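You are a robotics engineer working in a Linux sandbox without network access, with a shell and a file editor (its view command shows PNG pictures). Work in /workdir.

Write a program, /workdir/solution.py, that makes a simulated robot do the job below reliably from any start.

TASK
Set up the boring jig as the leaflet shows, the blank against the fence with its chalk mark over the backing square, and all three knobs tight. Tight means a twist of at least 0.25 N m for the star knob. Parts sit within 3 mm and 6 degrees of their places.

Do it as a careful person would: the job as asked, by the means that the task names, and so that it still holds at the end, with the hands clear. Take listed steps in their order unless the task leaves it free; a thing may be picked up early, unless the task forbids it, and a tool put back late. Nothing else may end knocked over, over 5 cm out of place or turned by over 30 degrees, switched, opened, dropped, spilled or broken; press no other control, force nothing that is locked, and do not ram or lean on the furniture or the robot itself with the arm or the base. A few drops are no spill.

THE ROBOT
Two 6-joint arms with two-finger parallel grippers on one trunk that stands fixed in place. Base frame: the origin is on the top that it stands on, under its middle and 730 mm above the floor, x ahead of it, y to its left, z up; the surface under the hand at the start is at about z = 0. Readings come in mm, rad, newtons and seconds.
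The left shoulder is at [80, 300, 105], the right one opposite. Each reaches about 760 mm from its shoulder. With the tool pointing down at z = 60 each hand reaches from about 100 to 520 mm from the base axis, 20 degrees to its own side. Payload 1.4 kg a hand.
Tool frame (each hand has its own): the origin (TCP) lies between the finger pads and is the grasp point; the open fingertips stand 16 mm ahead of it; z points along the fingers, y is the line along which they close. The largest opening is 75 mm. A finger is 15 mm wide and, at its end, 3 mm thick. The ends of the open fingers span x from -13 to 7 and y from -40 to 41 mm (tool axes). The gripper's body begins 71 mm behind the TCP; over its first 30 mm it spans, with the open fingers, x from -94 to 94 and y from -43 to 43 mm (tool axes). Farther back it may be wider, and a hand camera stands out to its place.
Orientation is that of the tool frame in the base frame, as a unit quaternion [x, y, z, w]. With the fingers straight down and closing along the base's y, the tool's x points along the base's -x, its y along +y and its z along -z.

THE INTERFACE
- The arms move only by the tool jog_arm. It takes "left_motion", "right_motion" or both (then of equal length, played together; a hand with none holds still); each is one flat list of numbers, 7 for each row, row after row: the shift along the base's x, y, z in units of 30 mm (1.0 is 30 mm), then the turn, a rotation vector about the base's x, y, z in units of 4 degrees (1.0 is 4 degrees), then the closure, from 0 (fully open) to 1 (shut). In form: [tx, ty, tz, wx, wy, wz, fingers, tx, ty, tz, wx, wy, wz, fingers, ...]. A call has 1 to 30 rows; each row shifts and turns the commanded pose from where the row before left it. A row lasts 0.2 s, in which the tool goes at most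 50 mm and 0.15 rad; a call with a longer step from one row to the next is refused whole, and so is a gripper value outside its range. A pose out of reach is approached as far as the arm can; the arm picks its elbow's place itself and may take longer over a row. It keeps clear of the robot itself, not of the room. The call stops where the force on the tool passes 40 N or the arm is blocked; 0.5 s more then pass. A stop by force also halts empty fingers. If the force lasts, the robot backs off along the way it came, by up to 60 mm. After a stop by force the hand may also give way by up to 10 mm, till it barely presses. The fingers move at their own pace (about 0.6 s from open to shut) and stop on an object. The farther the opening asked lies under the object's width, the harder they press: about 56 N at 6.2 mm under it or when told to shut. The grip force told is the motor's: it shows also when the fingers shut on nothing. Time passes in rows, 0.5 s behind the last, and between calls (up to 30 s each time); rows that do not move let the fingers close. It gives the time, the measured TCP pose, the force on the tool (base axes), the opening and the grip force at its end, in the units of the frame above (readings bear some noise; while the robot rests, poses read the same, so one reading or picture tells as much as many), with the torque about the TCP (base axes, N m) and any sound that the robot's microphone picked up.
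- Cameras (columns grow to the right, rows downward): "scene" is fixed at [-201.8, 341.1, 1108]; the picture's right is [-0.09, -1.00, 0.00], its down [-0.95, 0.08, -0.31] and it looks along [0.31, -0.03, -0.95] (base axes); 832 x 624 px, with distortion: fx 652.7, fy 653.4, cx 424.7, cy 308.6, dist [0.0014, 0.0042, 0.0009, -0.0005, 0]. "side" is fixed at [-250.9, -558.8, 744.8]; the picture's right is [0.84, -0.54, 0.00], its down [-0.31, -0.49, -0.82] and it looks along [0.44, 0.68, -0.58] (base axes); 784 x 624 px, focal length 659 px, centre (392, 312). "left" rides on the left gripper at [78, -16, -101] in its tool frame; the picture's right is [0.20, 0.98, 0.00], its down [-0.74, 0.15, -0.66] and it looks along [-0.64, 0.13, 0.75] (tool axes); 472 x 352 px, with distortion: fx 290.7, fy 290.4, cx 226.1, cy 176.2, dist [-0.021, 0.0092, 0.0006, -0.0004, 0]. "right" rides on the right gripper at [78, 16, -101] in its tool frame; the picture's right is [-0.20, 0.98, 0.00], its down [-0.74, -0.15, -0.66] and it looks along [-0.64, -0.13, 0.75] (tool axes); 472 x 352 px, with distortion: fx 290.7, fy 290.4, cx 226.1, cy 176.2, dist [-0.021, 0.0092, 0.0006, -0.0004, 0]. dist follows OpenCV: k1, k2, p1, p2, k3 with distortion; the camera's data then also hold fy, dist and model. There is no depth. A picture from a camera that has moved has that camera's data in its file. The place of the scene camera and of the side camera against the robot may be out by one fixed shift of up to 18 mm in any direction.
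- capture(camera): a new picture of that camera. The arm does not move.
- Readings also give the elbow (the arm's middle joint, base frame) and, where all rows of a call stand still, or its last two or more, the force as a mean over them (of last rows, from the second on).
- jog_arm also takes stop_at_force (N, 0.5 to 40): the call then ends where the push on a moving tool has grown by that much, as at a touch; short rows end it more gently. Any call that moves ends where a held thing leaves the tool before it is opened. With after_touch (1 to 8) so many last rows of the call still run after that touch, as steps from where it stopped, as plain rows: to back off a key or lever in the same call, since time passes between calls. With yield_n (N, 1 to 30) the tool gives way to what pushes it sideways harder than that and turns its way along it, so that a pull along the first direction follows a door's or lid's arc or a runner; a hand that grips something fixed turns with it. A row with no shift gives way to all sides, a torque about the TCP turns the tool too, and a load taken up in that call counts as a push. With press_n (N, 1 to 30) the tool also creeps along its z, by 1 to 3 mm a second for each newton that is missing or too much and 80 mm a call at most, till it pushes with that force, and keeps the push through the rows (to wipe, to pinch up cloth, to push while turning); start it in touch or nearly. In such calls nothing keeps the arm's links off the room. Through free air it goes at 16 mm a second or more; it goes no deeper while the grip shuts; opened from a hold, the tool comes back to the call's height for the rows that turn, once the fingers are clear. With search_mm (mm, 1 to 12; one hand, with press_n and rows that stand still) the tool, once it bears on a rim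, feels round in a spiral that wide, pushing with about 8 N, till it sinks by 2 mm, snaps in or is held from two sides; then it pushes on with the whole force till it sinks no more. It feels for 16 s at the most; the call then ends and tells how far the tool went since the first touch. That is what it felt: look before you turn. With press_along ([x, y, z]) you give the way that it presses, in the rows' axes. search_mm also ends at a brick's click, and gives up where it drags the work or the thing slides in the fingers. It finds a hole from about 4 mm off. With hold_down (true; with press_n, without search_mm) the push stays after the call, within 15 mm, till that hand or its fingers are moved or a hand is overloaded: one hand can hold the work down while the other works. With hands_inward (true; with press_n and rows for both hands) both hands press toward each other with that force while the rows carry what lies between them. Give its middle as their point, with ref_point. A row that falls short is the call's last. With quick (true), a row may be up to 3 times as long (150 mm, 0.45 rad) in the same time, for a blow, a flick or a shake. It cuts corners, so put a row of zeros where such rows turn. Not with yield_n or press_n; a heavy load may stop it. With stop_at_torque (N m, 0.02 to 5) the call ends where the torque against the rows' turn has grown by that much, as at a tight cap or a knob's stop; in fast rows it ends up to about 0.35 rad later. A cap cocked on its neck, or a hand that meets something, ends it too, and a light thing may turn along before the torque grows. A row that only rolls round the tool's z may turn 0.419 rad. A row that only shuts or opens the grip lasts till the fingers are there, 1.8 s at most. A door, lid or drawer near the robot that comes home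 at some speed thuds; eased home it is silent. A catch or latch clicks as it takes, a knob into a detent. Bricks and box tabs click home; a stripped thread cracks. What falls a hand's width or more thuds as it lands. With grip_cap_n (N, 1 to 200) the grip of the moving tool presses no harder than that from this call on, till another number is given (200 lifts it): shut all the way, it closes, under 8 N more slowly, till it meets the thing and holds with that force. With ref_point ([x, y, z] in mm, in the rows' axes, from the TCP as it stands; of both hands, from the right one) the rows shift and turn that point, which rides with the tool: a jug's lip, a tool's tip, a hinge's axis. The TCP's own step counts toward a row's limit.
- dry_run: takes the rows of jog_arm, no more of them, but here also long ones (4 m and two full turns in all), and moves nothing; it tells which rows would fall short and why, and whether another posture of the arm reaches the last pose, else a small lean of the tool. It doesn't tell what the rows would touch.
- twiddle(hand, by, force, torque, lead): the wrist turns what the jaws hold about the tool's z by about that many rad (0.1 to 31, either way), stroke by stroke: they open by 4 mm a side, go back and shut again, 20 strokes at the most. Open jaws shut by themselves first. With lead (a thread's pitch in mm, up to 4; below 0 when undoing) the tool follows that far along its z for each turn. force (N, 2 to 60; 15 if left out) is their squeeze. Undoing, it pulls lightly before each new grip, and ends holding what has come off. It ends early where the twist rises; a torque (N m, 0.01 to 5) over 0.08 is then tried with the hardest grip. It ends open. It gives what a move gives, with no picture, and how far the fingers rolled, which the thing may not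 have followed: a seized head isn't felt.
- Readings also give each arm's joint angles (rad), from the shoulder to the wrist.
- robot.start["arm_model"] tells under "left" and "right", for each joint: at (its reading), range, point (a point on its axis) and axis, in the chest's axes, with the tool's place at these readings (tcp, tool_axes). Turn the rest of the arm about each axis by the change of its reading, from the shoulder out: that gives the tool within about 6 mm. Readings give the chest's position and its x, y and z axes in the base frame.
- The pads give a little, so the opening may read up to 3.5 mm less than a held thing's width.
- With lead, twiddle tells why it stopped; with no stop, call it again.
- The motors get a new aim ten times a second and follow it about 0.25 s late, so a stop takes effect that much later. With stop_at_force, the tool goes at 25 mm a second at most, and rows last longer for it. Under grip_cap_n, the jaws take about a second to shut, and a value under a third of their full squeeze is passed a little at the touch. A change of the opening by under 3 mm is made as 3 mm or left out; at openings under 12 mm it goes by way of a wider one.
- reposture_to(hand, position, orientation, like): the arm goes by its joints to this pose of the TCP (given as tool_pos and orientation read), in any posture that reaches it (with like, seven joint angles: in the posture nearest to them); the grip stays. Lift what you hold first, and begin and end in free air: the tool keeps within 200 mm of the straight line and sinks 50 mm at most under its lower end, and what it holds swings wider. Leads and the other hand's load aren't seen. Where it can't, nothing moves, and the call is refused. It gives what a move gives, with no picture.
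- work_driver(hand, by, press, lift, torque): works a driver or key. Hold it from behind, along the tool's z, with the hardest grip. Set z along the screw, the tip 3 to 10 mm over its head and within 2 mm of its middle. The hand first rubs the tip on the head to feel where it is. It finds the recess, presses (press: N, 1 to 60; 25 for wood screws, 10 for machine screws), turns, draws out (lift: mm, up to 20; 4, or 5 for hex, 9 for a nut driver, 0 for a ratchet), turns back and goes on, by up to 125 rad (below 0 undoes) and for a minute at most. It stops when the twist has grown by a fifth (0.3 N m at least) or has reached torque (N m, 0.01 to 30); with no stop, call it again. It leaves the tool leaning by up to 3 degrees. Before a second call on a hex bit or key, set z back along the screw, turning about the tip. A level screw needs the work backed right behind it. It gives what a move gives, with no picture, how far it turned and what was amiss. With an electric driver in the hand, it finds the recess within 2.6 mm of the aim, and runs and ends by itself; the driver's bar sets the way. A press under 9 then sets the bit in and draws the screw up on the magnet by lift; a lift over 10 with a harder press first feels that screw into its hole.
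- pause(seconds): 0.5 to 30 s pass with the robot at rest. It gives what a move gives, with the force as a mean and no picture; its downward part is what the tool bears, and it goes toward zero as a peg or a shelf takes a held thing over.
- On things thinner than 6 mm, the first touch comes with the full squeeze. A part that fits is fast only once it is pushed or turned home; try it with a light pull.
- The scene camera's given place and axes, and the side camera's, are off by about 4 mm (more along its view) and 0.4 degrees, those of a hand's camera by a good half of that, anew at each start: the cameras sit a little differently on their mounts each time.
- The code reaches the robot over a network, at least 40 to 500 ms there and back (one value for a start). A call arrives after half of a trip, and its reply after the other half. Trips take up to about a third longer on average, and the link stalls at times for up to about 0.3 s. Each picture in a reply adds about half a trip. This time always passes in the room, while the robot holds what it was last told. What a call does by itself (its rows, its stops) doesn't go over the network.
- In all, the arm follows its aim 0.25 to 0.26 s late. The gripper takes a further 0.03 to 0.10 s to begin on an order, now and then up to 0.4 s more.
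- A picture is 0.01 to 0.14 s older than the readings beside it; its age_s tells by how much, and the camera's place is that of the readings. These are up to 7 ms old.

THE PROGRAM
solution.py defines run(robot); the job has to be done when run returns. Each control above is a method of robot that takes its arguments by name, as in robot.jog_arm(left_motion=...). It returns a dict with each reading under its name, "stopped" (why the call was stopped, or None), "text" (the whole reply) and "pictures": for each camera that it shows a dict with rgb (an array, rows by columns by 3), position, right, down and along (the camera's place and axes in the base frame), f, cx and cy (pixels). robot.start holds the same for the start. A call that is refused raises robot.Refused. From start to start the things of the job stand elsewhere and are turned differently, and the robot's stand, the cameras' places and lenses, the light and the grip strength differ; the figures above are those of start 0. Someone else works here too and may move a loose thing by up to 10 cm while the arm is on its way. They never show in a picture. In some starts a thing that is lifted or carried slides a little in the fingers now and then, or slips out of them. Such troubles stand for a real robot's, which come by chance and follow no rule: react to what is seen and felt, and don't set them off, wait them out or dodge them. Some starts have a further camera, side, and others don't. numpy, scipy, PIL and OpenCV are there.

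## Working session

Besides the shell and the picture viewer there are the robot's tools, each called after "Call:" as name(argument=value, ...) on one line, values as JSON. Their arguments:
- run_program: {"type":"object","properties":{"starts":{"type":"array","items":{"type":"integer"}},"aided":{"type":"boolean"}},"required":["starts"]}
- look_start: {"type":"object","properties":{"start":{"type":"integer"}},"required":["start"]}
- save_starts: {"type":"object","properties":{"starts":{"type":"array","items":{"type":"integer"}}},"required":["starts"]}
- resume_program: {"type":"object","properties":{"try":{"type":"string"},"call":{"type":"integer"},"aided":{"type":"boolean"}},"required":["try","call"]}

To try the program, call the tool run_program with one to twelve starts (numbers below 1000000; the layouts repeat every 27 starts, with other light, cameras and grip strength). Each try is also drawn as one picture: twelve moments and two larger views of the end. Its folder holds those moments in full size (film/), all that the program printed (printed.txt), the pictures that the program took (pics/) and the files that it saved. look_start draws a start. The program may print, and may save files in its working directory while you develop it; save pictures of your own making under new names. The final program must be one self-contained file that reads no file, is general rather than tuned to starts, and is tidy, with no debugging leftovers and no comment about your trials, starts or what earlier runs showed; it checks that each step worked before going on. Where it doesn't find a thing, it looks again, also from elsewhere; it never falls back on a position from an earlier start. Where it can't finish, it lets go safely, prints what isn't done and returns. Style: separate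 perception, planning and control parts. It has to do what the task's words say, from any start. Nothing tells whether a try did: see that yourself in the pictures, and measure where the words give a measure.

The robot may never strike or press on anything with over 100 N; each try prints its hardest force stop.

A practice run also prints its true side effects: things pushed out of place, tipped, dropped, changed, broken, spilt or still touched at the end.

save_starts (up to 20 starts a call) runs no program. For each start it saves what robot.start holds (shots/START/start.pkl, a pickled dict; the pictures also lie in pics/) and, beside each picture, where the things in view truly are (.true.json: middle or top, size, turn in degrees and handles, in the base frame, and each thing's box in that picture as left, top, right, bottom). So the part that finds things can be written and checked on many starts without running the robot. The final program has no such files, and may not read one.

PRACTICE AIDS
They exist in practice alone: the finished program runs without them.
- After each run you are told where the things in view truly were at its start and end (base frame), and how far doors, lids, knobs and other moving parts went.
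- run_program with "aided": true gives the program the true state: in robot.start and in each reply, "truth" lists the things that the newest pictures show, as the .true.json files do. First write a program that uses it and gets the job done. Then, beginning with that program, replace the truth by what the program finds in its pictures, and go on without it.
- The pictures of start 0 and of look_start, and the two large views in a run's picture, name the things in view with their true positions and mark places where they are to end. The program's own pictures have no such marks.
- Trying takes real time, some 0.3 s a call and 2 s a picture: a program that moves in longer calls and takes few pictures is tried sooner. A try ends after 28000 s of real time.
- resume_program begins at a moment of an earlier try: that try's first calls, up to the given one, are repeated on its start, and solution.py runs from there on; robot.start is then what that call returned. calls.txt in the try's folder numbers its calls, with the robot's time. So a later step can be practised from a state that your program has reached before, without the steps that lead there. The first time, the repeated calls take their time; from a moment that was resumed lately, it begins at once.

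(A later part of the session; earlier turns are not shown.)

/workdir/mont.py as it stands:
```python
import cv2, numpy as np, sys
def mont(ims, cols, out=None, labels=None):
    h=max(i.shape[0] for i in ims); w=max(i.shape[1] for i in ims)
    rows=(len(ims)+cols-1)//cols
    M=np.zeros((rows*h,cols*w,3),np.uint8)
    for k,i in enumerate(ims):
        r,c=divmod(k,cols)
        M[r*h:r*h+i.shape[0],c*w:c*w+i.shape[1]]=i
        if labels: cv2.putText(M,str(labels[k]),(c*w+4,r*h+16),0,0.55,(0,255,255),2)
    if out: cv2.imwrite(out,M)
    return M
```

```bash
cd /workdir/runs/004_start24; ls . pics film | head -80; head -c 3500 printed.txt; echo; head -30 calls.txt | cut -c1-250
```

```text
.:
calls.txt
caps.pkl
film
film.png
pics
printed.txt
solution.py

film:
00_0s.png
01_6s.png
02_12s.png
03_17s.png
04_23s.png
05_30s.png
06_30s.png
07_35s.png
08_43s.png
09_48s.png
10_53s.png
11_54s.png

pics:
000_left.json
000_left.png
000_right.json
000_right.png
000_scene.json
000_scene.png
000_side.json
000_side.png
003_left.json
003_left.png
006_left.json
006_left.png
008_left.json
008_left.png
010_left.json
010_left.png
013_left.json
013_left.png
015_left.json
015_left.png
017_left.json
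017_left.png
020_left.json
020_left.png
022_left.json
022_left.png
024_left.json
024_left.png
027_left.json
027_left.png
029_left.json
029_left.png
031_left.json
031_left.png
033_left.json
033_left.png
036_left.json
036_left.png
038_left.json
038_left.png
042_left.json
042_left.png
044_left.json
044_left.png
046_left.json
046_left.png
049_left.json
049_left.png
051_left.json
051_left.png
054_left.json
054_left.png
056_left.json
056_left.png
058_left.json
058_left.png
['Refused', 'start']
go [340 300 170] err [ 1.  -2.  -1.3] [0.  0.  0.1] F [3.0, -0.6, 1.2] None [] 1.5
time: 1.5
left_tool_pos: [341.0, 298.0, 168.7]
left_orientation: [-0.001, 1.0, 0.0, 0.0]
left_contact_force: [3.0, -0.6, 1.2]
left_torque: [-0.04, -0.03, 0.02]
left_opening: 75.1
left_grip_force: 0.0
left_joint angles: [0.005, 0.218, 0.0, 1.408, 1.515, 1.571, 0.007]
left_elbow: [137.1, 300.1, 363.0]
right_tool_pos: [397.7, -296.8, 118.2]
right_orientation: [-0.001, 1.0, 0.002, -0.019]
right_contact_force: [-0.1, 0.7, 0.1]
right_torque: [0.0, -0.04, 0.05]
right_opening: 75.1
right_grip_force: 0.0
right_joint angles: [0.007, 0.466, 0.0, 1.283, 1.429, 1.567, 0.005]
right_elbow: [199.0, -299.2, 341.1]
left joints allow a turn about the tool's z of: [2.094, -2.094]
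chest position: [-0.1, 0.1, 105.1]
chest axes: [[1.0, 0.0, 0.0], [0.0, 1.0, 0.0], [0.0, 0.0, 1.0]]
{'stopped': <class 'NoneType'>, 'text': <class 'str'>, 'time': <class 'float'>, 'left_tool_pos': <class 'list'>, 'left_orientation': <class 'list'>, 'left_contact_force': <class 'list'>, 'left_torque': <class 'list'>, 'left_opening': <class 'float'>, 'left_grip_force': <class 'float'>, 'left_joint angles': <class 'list'>, 'left_elbow': <class 'list'>, 'right_tool_pos': <class 'list'>, 'right_orientation': <class 'list'>, 'right_contact_force': <class 'list'>, 'right_torque': <class 'list'>, 'right_opening': <class 'float'>, 'right_grip_force': <class 'float'>, 'right_joint angles': <class 'list'>, 'right_elbow': <class 'list'>, "left joints allow a turn about the tool's z of": <class 'list'>, 'chest position': <class 'list'>, 'chest axes': <class 'list'>, 'truth': <class 'list'>, 'pictures': <class 'dict'>}
go [468. 210. 100.] err [0.2 0.2 3.1] [-0.  -0.1  0.1] F [-2.0, -0.3, 2.0] None [] 3.6
go [468. 310. 100.] err [-0.1  0.2 -1. ] [0.  0.3 0.3] F [-0.3, -0.8, -0.9] None [] 5.6
go [468. 410. 100.] err [-1.2 -0.7  0.5] [ 0.2 -0.1  0.2] F [-3.3, -2.3, 1.0] None [] 7.6
go [468. 510. 100.] err [-0.9 -0.2  0.8] [ 0.2 -0.   0.2] F [-5.7, -3.5, -2.0] None [] 9.5
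go [502. 510. 170.] err [-1.8 -0.2  1.1] [ 0.  -0.2 -0.1] F [-6.0, -2.6, -3.9] None [] 11.5
go [502. 410. 170.] err [ 0.2  0.  -2. ] [-0.1  0.3 -0. ] F [7.0, 3.0, 2.7] None [] 13.5
go [502. 310. 170.] err [ 0.3 -0.3 -2.3] [-0.1  0.4 -0.1] F [8.9, 1.2, 3.7] None [] 15.4
go [502. 210. 170.] err [-0.6  0.3  0.2] [-0.1 -0.1 -0.1] F [-3.9, 1.5, -2.5] None [] 17.4
go [538. 210. 240.] err [-1.9  0.1 -3.1] [0.3 0.9 0.3] F [-2.7, -0.6, -1.4] None [] 19.4
go [538. 310. 240.] err [ 0.7 -0.8 -2.9] [0.  0.3 0.3] F [4.6, -1.2, 3.6] None [] 21.4
go [538. 410. 240.] err [-1.3 -0.7  2.7] [ 0.1 -0.2  0.3] F [-7.4, -1.6, -4.2] None [] 23.4
go [538. 510. 240.] err [  0.  -88.4   2.3] [ 0.4 -0.7  0.2] F [-4.1, -2.8, -1.2] None [] 24.8
go [565. 510. 295.] err [-28.9 -89.3 -53. ] [ 0.3 -0.5  0.2] F [-3.5, -2.5, -1.0] None [] 26.2
go [565. 410. 295.] err [-26.7 -87.9 -58.6] [-0.1  0.6 -0.1] F [-0.3, 0.6, 0.6] None [] 28.2
go [565. 310. 295.] err [-28.3 -88.  -53.7] [-0.2 -0.2 -0.2] F [9.8, -1.0, 6.8] None [] 30.3
go [565. 210. 295.] err [-30.3 -39.  -51.4] [-0.2 -1.  -0.2] F [1.1, -0.8, 0.8] None [] 32.1
taken ['stopped', 'text', 'taken', 'truth', 'pictures']
go [380 350 200] err [-27.6 -39.1 -56.9] [ 0.  -0.6  0. ] F [-4.0, -0.7, -1.9] None [] 35.4
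go [340 350 180] err [-27.5 -39.6 -55.4] [ 0.1 -0.7 -0.1] F [-1.5, 0.6, 0.2] None [] 36.6
go [300 350 180] err [-28.7 -40.7 -55.7] [ 0.  -0.1  0. ] F [6.3, 0.7, 3.1] None [] 38.1
go [300 270 120] err [-28.2 
1 1.5 s jog_arm
2 3.6 s jog_arm
3 3.9 s capture
4 5.6 s jog_arm
5 5.9 s capture
6 7.6 s jog_arm
7 7.8 s capture
8 9.5 s jog_arm
9 9.8 s capture
10 11.5 s jog_arm
11 11.8 s capture
12 13.5 s jog_arm
13 13.7 s capture
14 15.4 s jog_arm
15 15.7 s capture
16 17.4 s jog_arm
17 17.6 s capture
18 19.4 s jog_arm
19 19.7 s capture
20 21.4 s jog_arm
21 21.6 s capture
22 23.4 s jog_arm
23 23.7 s capture
24 24.8 s jog_arm
25 25.1 s capture
26 26.2 s jog_arm
27 26.5 s capture
28 28.2 s jog_arm
29 28.4 s capture
30 30.3 s jog_arm
```

```bash
cd /workdir; python3 -c "
from mont import *
import pickle
C=pickle.load(open('runs/004_start24/caps.pkl','rb'))
ims=[cv2.resize(c['rgb'][::-1,::-1,::-1],None,fx=1.3,fy=1.3,interpolation=cv2.INTER_CUBIC) for c in C]
mont([ims[k] for k in (0,1,2,7,6,5,8,9,10,15,14,13)],3,'v/a.png')
mont(ims[16:22],3,'v/b.png')
"
```

```text
(no output)
```

View /workdir/v/a.png

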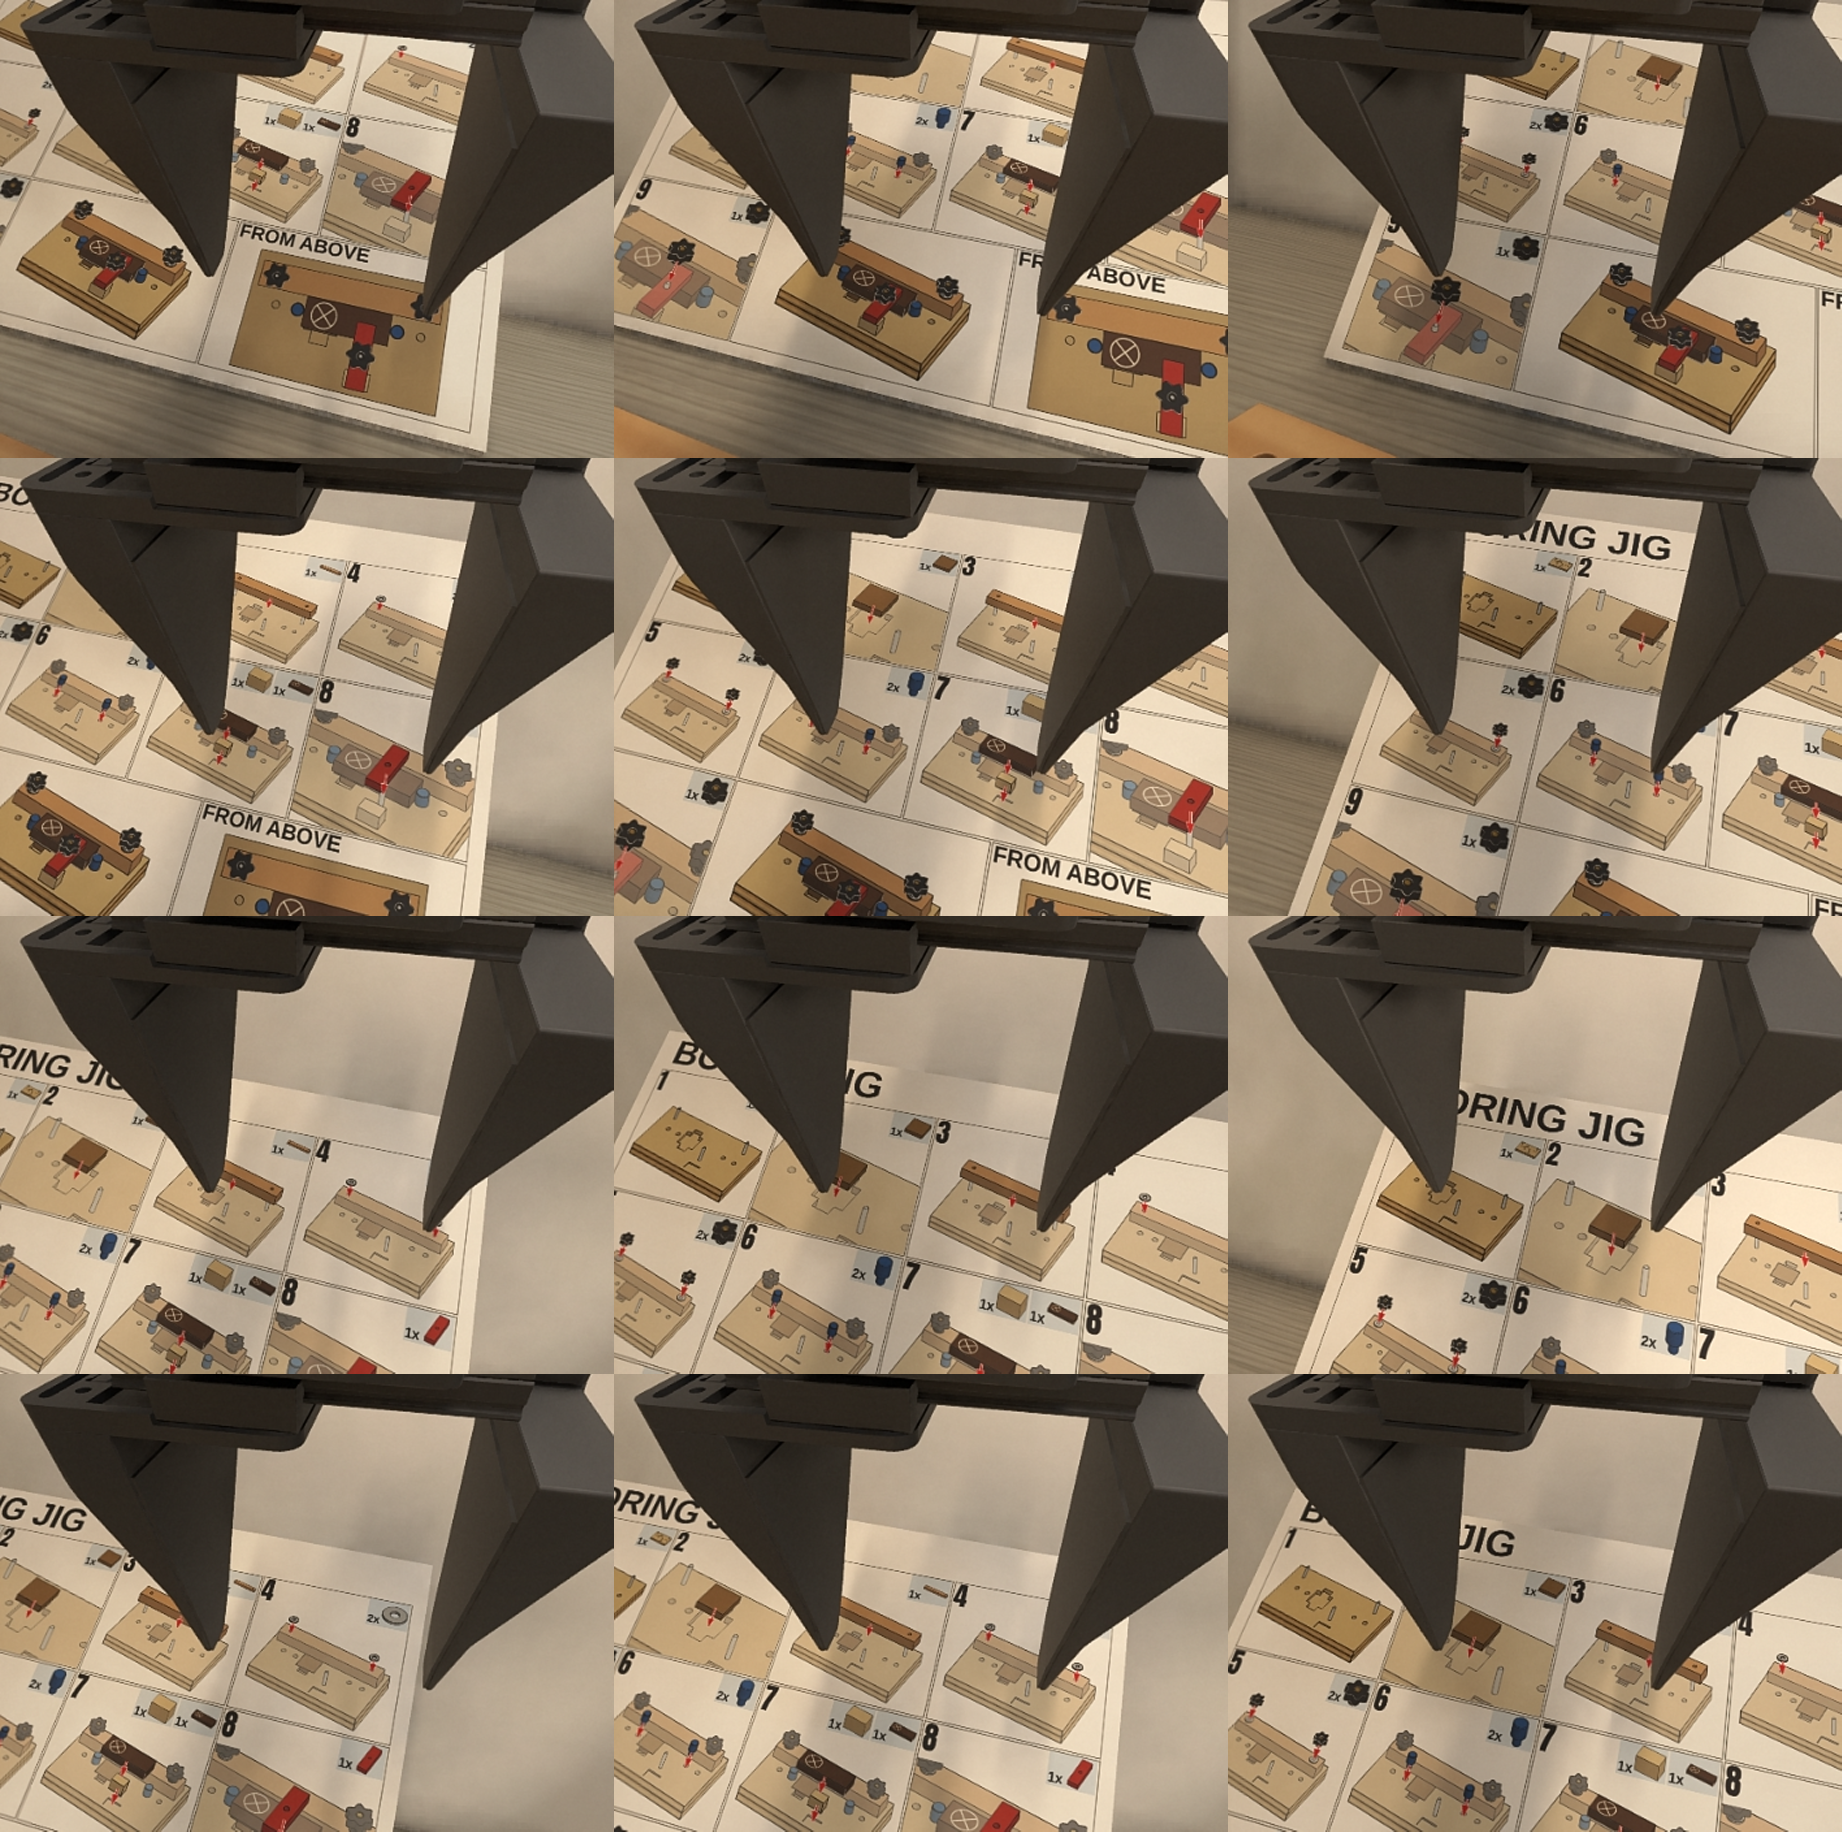

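View /workdir/v/b.png

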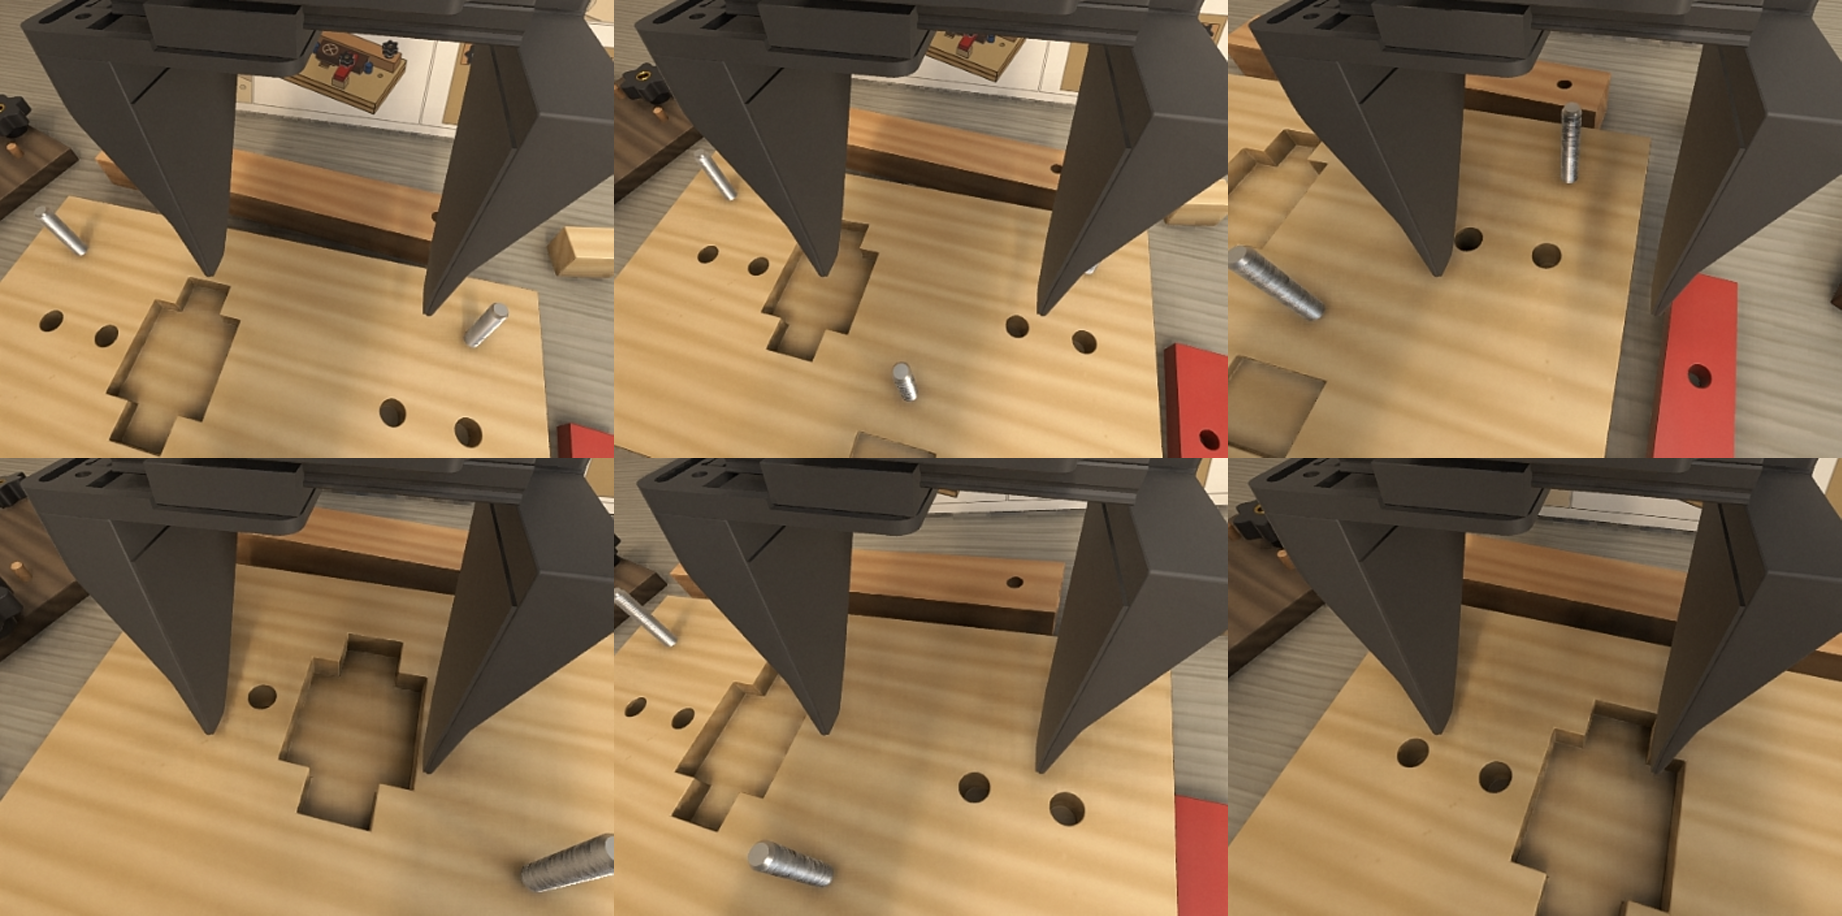

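```bash
cd /workdir
python3 -c "
from mont import *
import pickle
C=pickle.load(open('runs/004_start24/caps.pkl','rb'))
im=C[0]['rgb'][::-1,::-1,::-1]
src=np.float32([[262,250],[451,282],[436,416],[229,365]])/1.3
dst=np.float32([[50,50],[950,50],[950,590],[50,590]])
H=cv2.getPerspectiveTransform(src,dst)
a=cv2.warpPerspective(im,H,(1000,640),flags=cv2.INTER_CUBIC)
b=cv2.resize(C[2]['rgb'][::-1,::-1,::-1][150:350,60:440],None,fx=2.6,fy=2.6,interpolation=cv2.INTER_CUBIC)
mont([a,b],2,'v/a.png')
"
```

```text
(no output)
```

View /workdir/v/a.png

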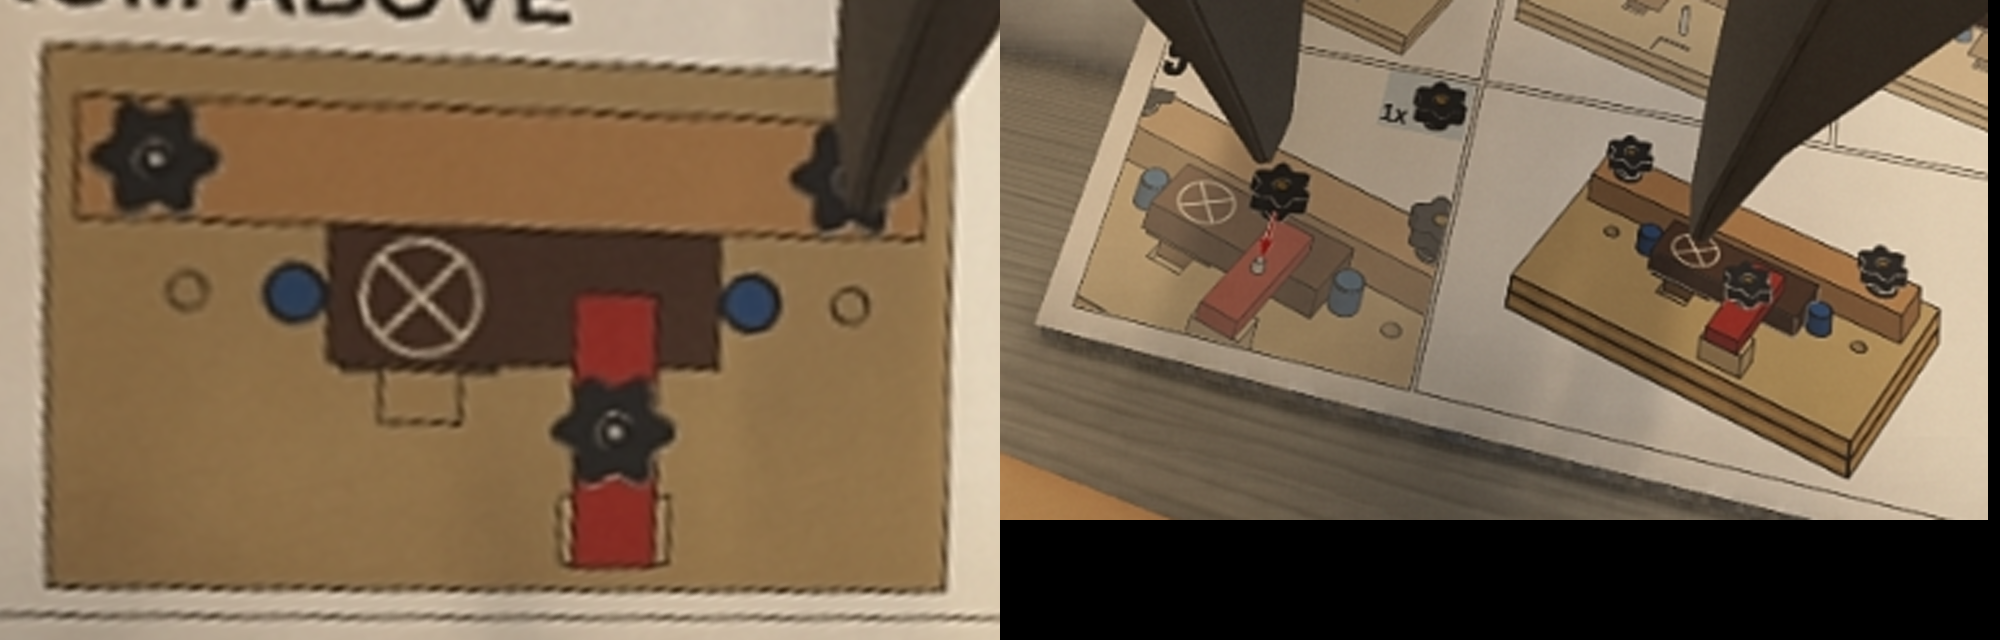

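```bash
cd /workdir; cat > t1.py <<'E'
from mont import *
import pickle
def proj(c,P):
    R=np.array([c['right'],c['down'],c['along']]); X=(P-c['position'])@R.T
    x=X[...,0]/X[...,2]; y=X[...,1]/X[...,2]
    k=c.get('dist',np.zeros(5)); r2=x*x+y*y; g=1+k[0]*r2+k[1]*r2*r2
    xd=x*g+2*k[2]*x*y+k[3]*(r2+2*x*x); yd=y*g+k[2]*(r2+2*y*y)+2*k[3]*x*y
    return np.stack([c['f']*xd+c['cx'],c.get('fy',c['f'])*yd+c['cy']],-1)
ims=[]
for s,y0 in ((12,250),(21,150),(1,-50),(28,-50)):
    c=pickle.load(open('shots/%d/start.pkl'%s,'rb'))['pictures']['scene']
    u,v=np.meshgrid(np.arange(900),np.arange(600))
    P=np.stack([278-(v-300)/2.5,y0-(u-450)/2.5,np.full(u.shape,32.)],-1)
    m=proj(c,P).astype(np.float32)
    ims.append(cv2.remap(c['rgb'][...,::-1],m[...,0],m[...,1],cv2.INTER_CUBIC))
mont(ims,2,'v/a.png')
d=pickle.load(open('shots/2/start.pkl','rb')); print(d['arm_model']['left']); print(d['left_tool_pos'],d['left_joint angles'])
E
python3 t1.py
```

```text
{'at': [-1.08577, 0.37141, 0.0, 1.44705, 1.30708, 1.57848, -1.08176], 'range': [[-2.58309, 3.01942], [-1.53589, 2.05949], [0.0, 0.0], [0.03491, 3.05433], [-1.53589, 1.53589], [0.03491, 3.10669], [-2.05949, 2.05949]], 'point': [[60.0, 300.0, -40.9], [69.3, 317.7, 0.0], [69.3, 317.7, 0.0], [114.0, 402.4, 246.0], [231.6, 625.6, 244.2], [250.5, 661.6, 170.8], [232.2, 627.3, 134.9]], 'axis': [[0.0, 0.0, -1.0], [-0.8847, 0.4662, 0.0], [0.0, 0.0, 0.0], [-0.8847, 0.4662, 0.0], [-0.8847, 0.4662, 0.0], [0.4661, 0.8846, 0.0162], [-0.0007, -0.0179, 0.9998]], 'slides': [False, False, False, False, False, False, False], 'tcp': [188.3, 629.4, 3.9], 'tool_axes': [[-1.0, -0.0041, -0.0008], [-0.0041, 0.9998, 0.0179], [0.0007, 0.0179, -0.9998]]}
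[188.3, 629.3, 109.0] [-1.086, 0.372, 0.0, 1.447, 1.307, 1.578, -1.082]
```

View /workdir/v/a.png

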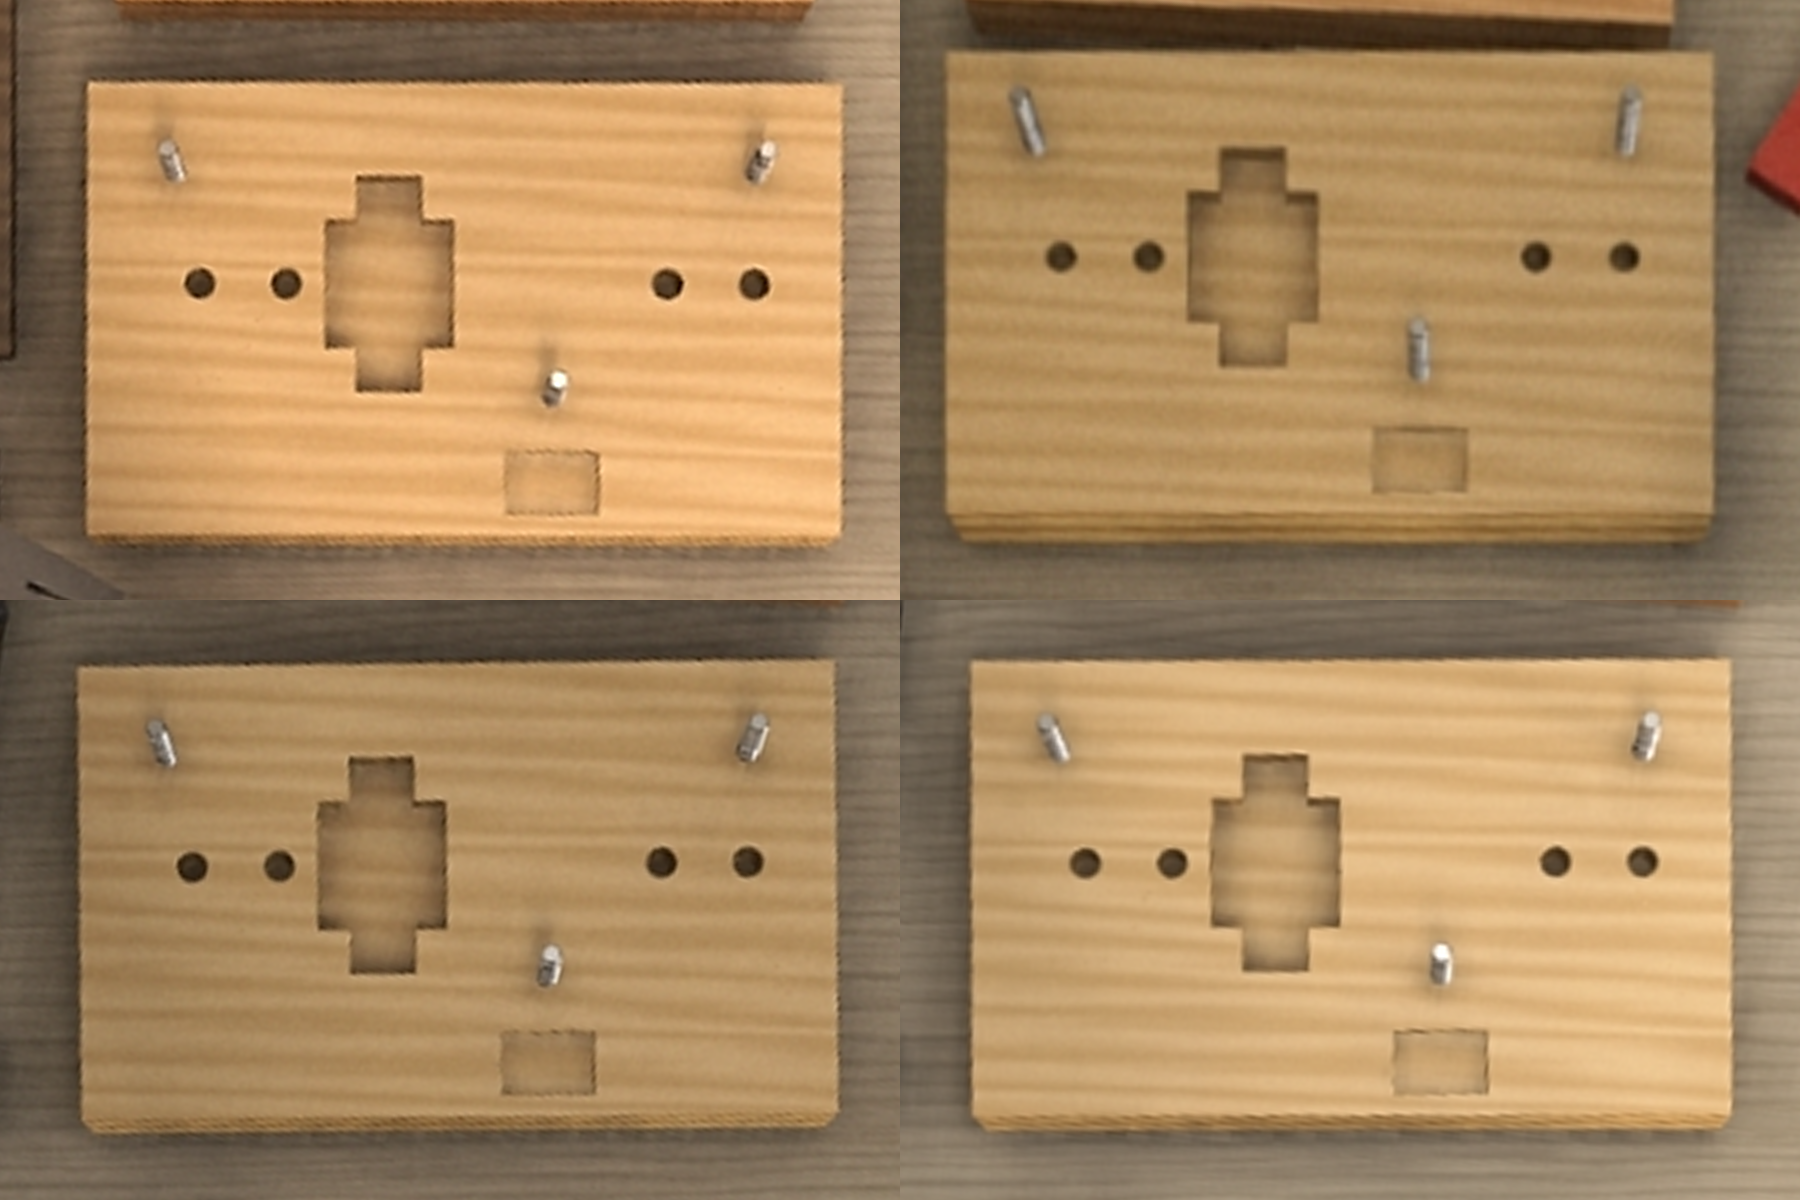

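```bash
cd /workdir; cat > kin.py <<'E'
import numpy as np, pickle, time
from scipy.spatial.transform import Rotation as Rot
def rot(v): return Rot.from_rotvec(v).as_matrix()
def rotvec(R): return Rot.from_matrix(R).as_rotvec()
def rx(a): c,s=np.cos(a),np.sin(a); return np.array([[1,0,0],[0,c,-s],[0,s,c]])
def ry(a): c,s=np.cos(a),np.sin(a); return np.array([[c,0,s],[0,1,0],[-s,0,c]])
def rz(a): c,s=np.cos(a),np.sin(a); return np.array([[c,-s,0],[s,c,0],[0,0,1]])
def pose(R=None,p=(0,0,0)):
    T=np.eye(4)
    if R is not None: T[:3,:3]=R
    T[:3,3]=p; return T
DOWN=np.diag([-1.,1,-1])
LO=np.array([-2.583,-1.535,0.035,-1.535,0.035,-2.059]); HI=np.array([3.019,2.059,3.054,1.535,3.106,2.059])
def fk(q,sg,frames=False):
    """sg=+1 left, -1 right; q: six joints"""
    T=pose(rz(-sg*q[0]),(60,300*sg,105)); F=[T]
    T=T@pose(ry(q[1]),(20,0,0)); F.append(T)
    T=T@pose(ry(q[2]),(0,0,264)); F.append(T)
    T=T@pose(ry(q[3]),(-60,0,245)); F.append(T)
    T=T@pose(rx(-sg*(q[4]-np.pi/2)),(0,0,74)); F.append(T)
    T=T@pose(rz(-sg*q[5])); F.append(T)
    T=T@pose(None,(44,0,166.3))
    return (T,F) if frames else T
def ik(T,sg):
    R=T[:3,:3]; W=T[:3,3]-R@[44,0,166.3]-[60,300*sg,105]
    az=np.arctan2(W[1],W[0]); Rl=rz(-az)@R; z=Rl[:,2]
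    phi=np.arctan2(z[0],z[2])%(2*np.pi); lean=-np.arcsin(np.clip(z[1],-1,1))
    Rr=rx(-lean)@ry(-phi)@Rl; roll=np.arctan2(Rr[1,0],Rr[0,0])
    r=np.hypot(W[0],W[1])-20-74*np.sin(phi); h=W[2]-74*np.cos(phi)
    L2=np.hypot(60,245); c=(r*r+h*h-264**2-L2**2)/(2*264*L2)
    if abs(c)>=1: return None
    e=np.arccos(c); s=np.arctan2(r,h)-np.arctan2(L2*np.sin(e),264+L2*np.cos(e)); e+=np.arctan2(60,245)
    return np.array([-sg*az,s,e,phi-s-e,np.pi/2-sg*lean,-sg*roll])
def margin(q): return -1 if q is None else min((q-LO).min(),(HI-q).min())
def ori(yaw,pitch=0,roll=0): return rz(np.radians(yaw))@ry(-np.radians(pitch))@rx(np.radians(roll))@DOWN
class Arm:
    def __init__(s,robot,side):
        s.r=robot; s.side=side; s.sg=1 if side=='left' else -1; s.g=0.; s.take(robot.start); s.cmd=s.T.copy()
    def take(s,r):
        s.last=r; s.T=pose(Rot.from_quat(r[s.side+'_orientation']).as_matrix(),r[s.side+'_tool_pos'])
        s.q=np.delete(r[s.side+'_joint angles'],2); s.F=np.array(r[s.side+'_contact_force'])
        extra=[l for l in r['text'].split('\n') if not l.startswith(('time','left','right','chest'))]
        if extra or r['stopped']: print('   !',r['stopped'],extra)
    def rows(s,Ts,**k):
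        rows=[]; c=s.cmd
        for T in Ts:
            rows+=list((T[:3,3]-c[:3,3])/30)+list(np.degrees(rotvec(T[:3,:3]@c[:3,:3].T))/4)+[s.g]; c=T
        r=s.r.jog_arm(**{s.side+'_motion':[float(x) for x in rows]},**k); s.take(r); s.cmd=c.copy()
        if r['stopped'] or np.linalg.norm(s.T[:3,3]-c[:3,3])>20: s.cmd=s.T.copy(); return False
        return True
    def line(s,T,step=25,**k):
        d=T[:3,3]-s.cmd[:3,3]; w=rotvec(T[:3,:3]@s.cmd[:3,:3].T)
        n=int(max(1,np.ceil(np.linalg.norm(d)/step),np.ceil(np.linalg.norm(w)/.12)))
        return s.rows([pose(rot(w*i/n)@s.cmd[:3,:3],s.cmd[:3,3]+d*i/n) for i in range(1,n+1)],**k)
    def joint(s,T):
        q0=ik(s.cmd,s.sg); q1=ik(T,s.sg)
        if margin(q1)<0.02: return False
        n=1
        while True:
            Ts=[fk(q0+(q1-q0)*i/n,s.sg) for i in range(n+1)]
            if all(np.linalg.norm(a[:3,3]-b[:3,3])<35 and np.linalg.norm(rotvec(a[:3,:3]@b[:3,:3].T))<.14 for a,b in zip(Ts,Ts[1:])): break
            n+=1
        Ts=Ts[1:]
        for i in range(0,n,30):
            if not s.rows(Ts[i:i+30]): return False
        return True
    def shot(s,cam=None):
        c=s.r.capture(camera=cam or s.side)
        return dict(c['pictures'][cam or s.side],T=s.T.copy(),q=s.q.copy(),cmd=s.cmd.copy(),F=s.F.copy(),side=s.side,opening=s.last[s.side+'_opening'],truth=c.get('truth'))
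E
python3 -c "
from kin import *
for s in (0,2,18,26):
  d=pickle.load(open('shots/%d/start.pkl'%s,'rb'))
  for side,sg in (('left',1),('right',-1)):
    m=d['arm_model'][side]; q=np.delete(m['at'],2); T=fk(q,sg)
    print(np.round(T[:3,3]-m['tcp']-[0,0,105],2),np.round(np.degrees(rotvec(T[:3,:3]@np.array(m['tool_axes']))),2),np.round(ik(T,sg)-q,4), np.round(T[:3,3]-d[side+'_tool_pos'],2))
"
cat kin.py > solution.py; cat >> solution.py <<'E'
def run(robot):
    rng=np.random.default_rng(0)
    a=Arm(robot,'left'); out=[]
    C=np.array([278,250,32.])
    a.joint(pose(ori(30),(300,450,150)))
    n=0
    while n<45:
        R=ori(rng.uniform(-100,100),rng.uniform(-25,25),rng.uniform(-15,15))
        aim=C+[rng.uniform(-50,50),rng.uniform(-90,90),0]
        z=rng.uniform(115,190)
        d=R@np.array([-.4,.08,.9]); cam=R@[78,-16,-101]
        p=aim-d*((aim[2]-z-cam[2])/d[2])-cam
        T=pose(R,p)
        if margin(ik(T,1))<.06 or p[0]>400 or np.hypot(p[0]-60,p[1]-300)<190 or p[1]<20: continue
        q0=ik(a.cmd,1); q1=ik(T,1)
        if min(fk(q0+(q1-q0)*t,1)[2,3] for t in np.linspace(0,1,10))<110: continue
        ok=a.joint(T); out.append(a.shot()); n+=1
        print(n,ok,np.round(p),np.round(a.T[:3,3]-p,1),np.round(np.degrees(a.q-ik(T,1)),2),a.F,np.round(fk(a.q,1)[:3,3]-a.T[:3,3],1))
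    pickle.dump(out,open('caps.pkl','wb'))
E
```

```text
[-0.02 -0.07 -0.05] [-0.   -0.   -0.01] [-0.  0. -0.  0.  0. -0.] [-0.02  0.03 -0.15]
[ 0.02 -0.02 -0.02] [-0.    0.01  0.  ] [ 0. -0.  0. -0.  0.  0.] [ 0.12 -0.02 -0.02]
[-0.04  0.03 -0.09] [-0.01  0.   -0.  ] [0. 0. 0. 0. 0. 0.] [-0.04  0.13 -0.19]
[-0.04  0.04 -0.08] [ 0.    0.01 -0.  ] [-0.  0. -0.  0.  0. -0.] [ 0.06  0.04 -0.08]
[0.06 0.07 0.02] [ 0.01 -0.   -0.01] [ 0. -0.  0.  0.  0.  0.] [0.06 0.07 0.12]
[-0.06 -0.    0.  ] [0.   0.   0.01] [ 0. -0.  0.  0.  0.  0.] [-0.26  0.1   0.2 ]
[-0.04 -0.01 -0.06] [-0.  0. -0.] [0. 0. 0. 0. 0. 0.] [-0.14 -0.01 -0.06]
[ 0.06  0.06 -0.06] [ 0. -0.  0.] [-0. -0.  0.  0.  0. -0.] [-0.04  0.16 -0.06]
```

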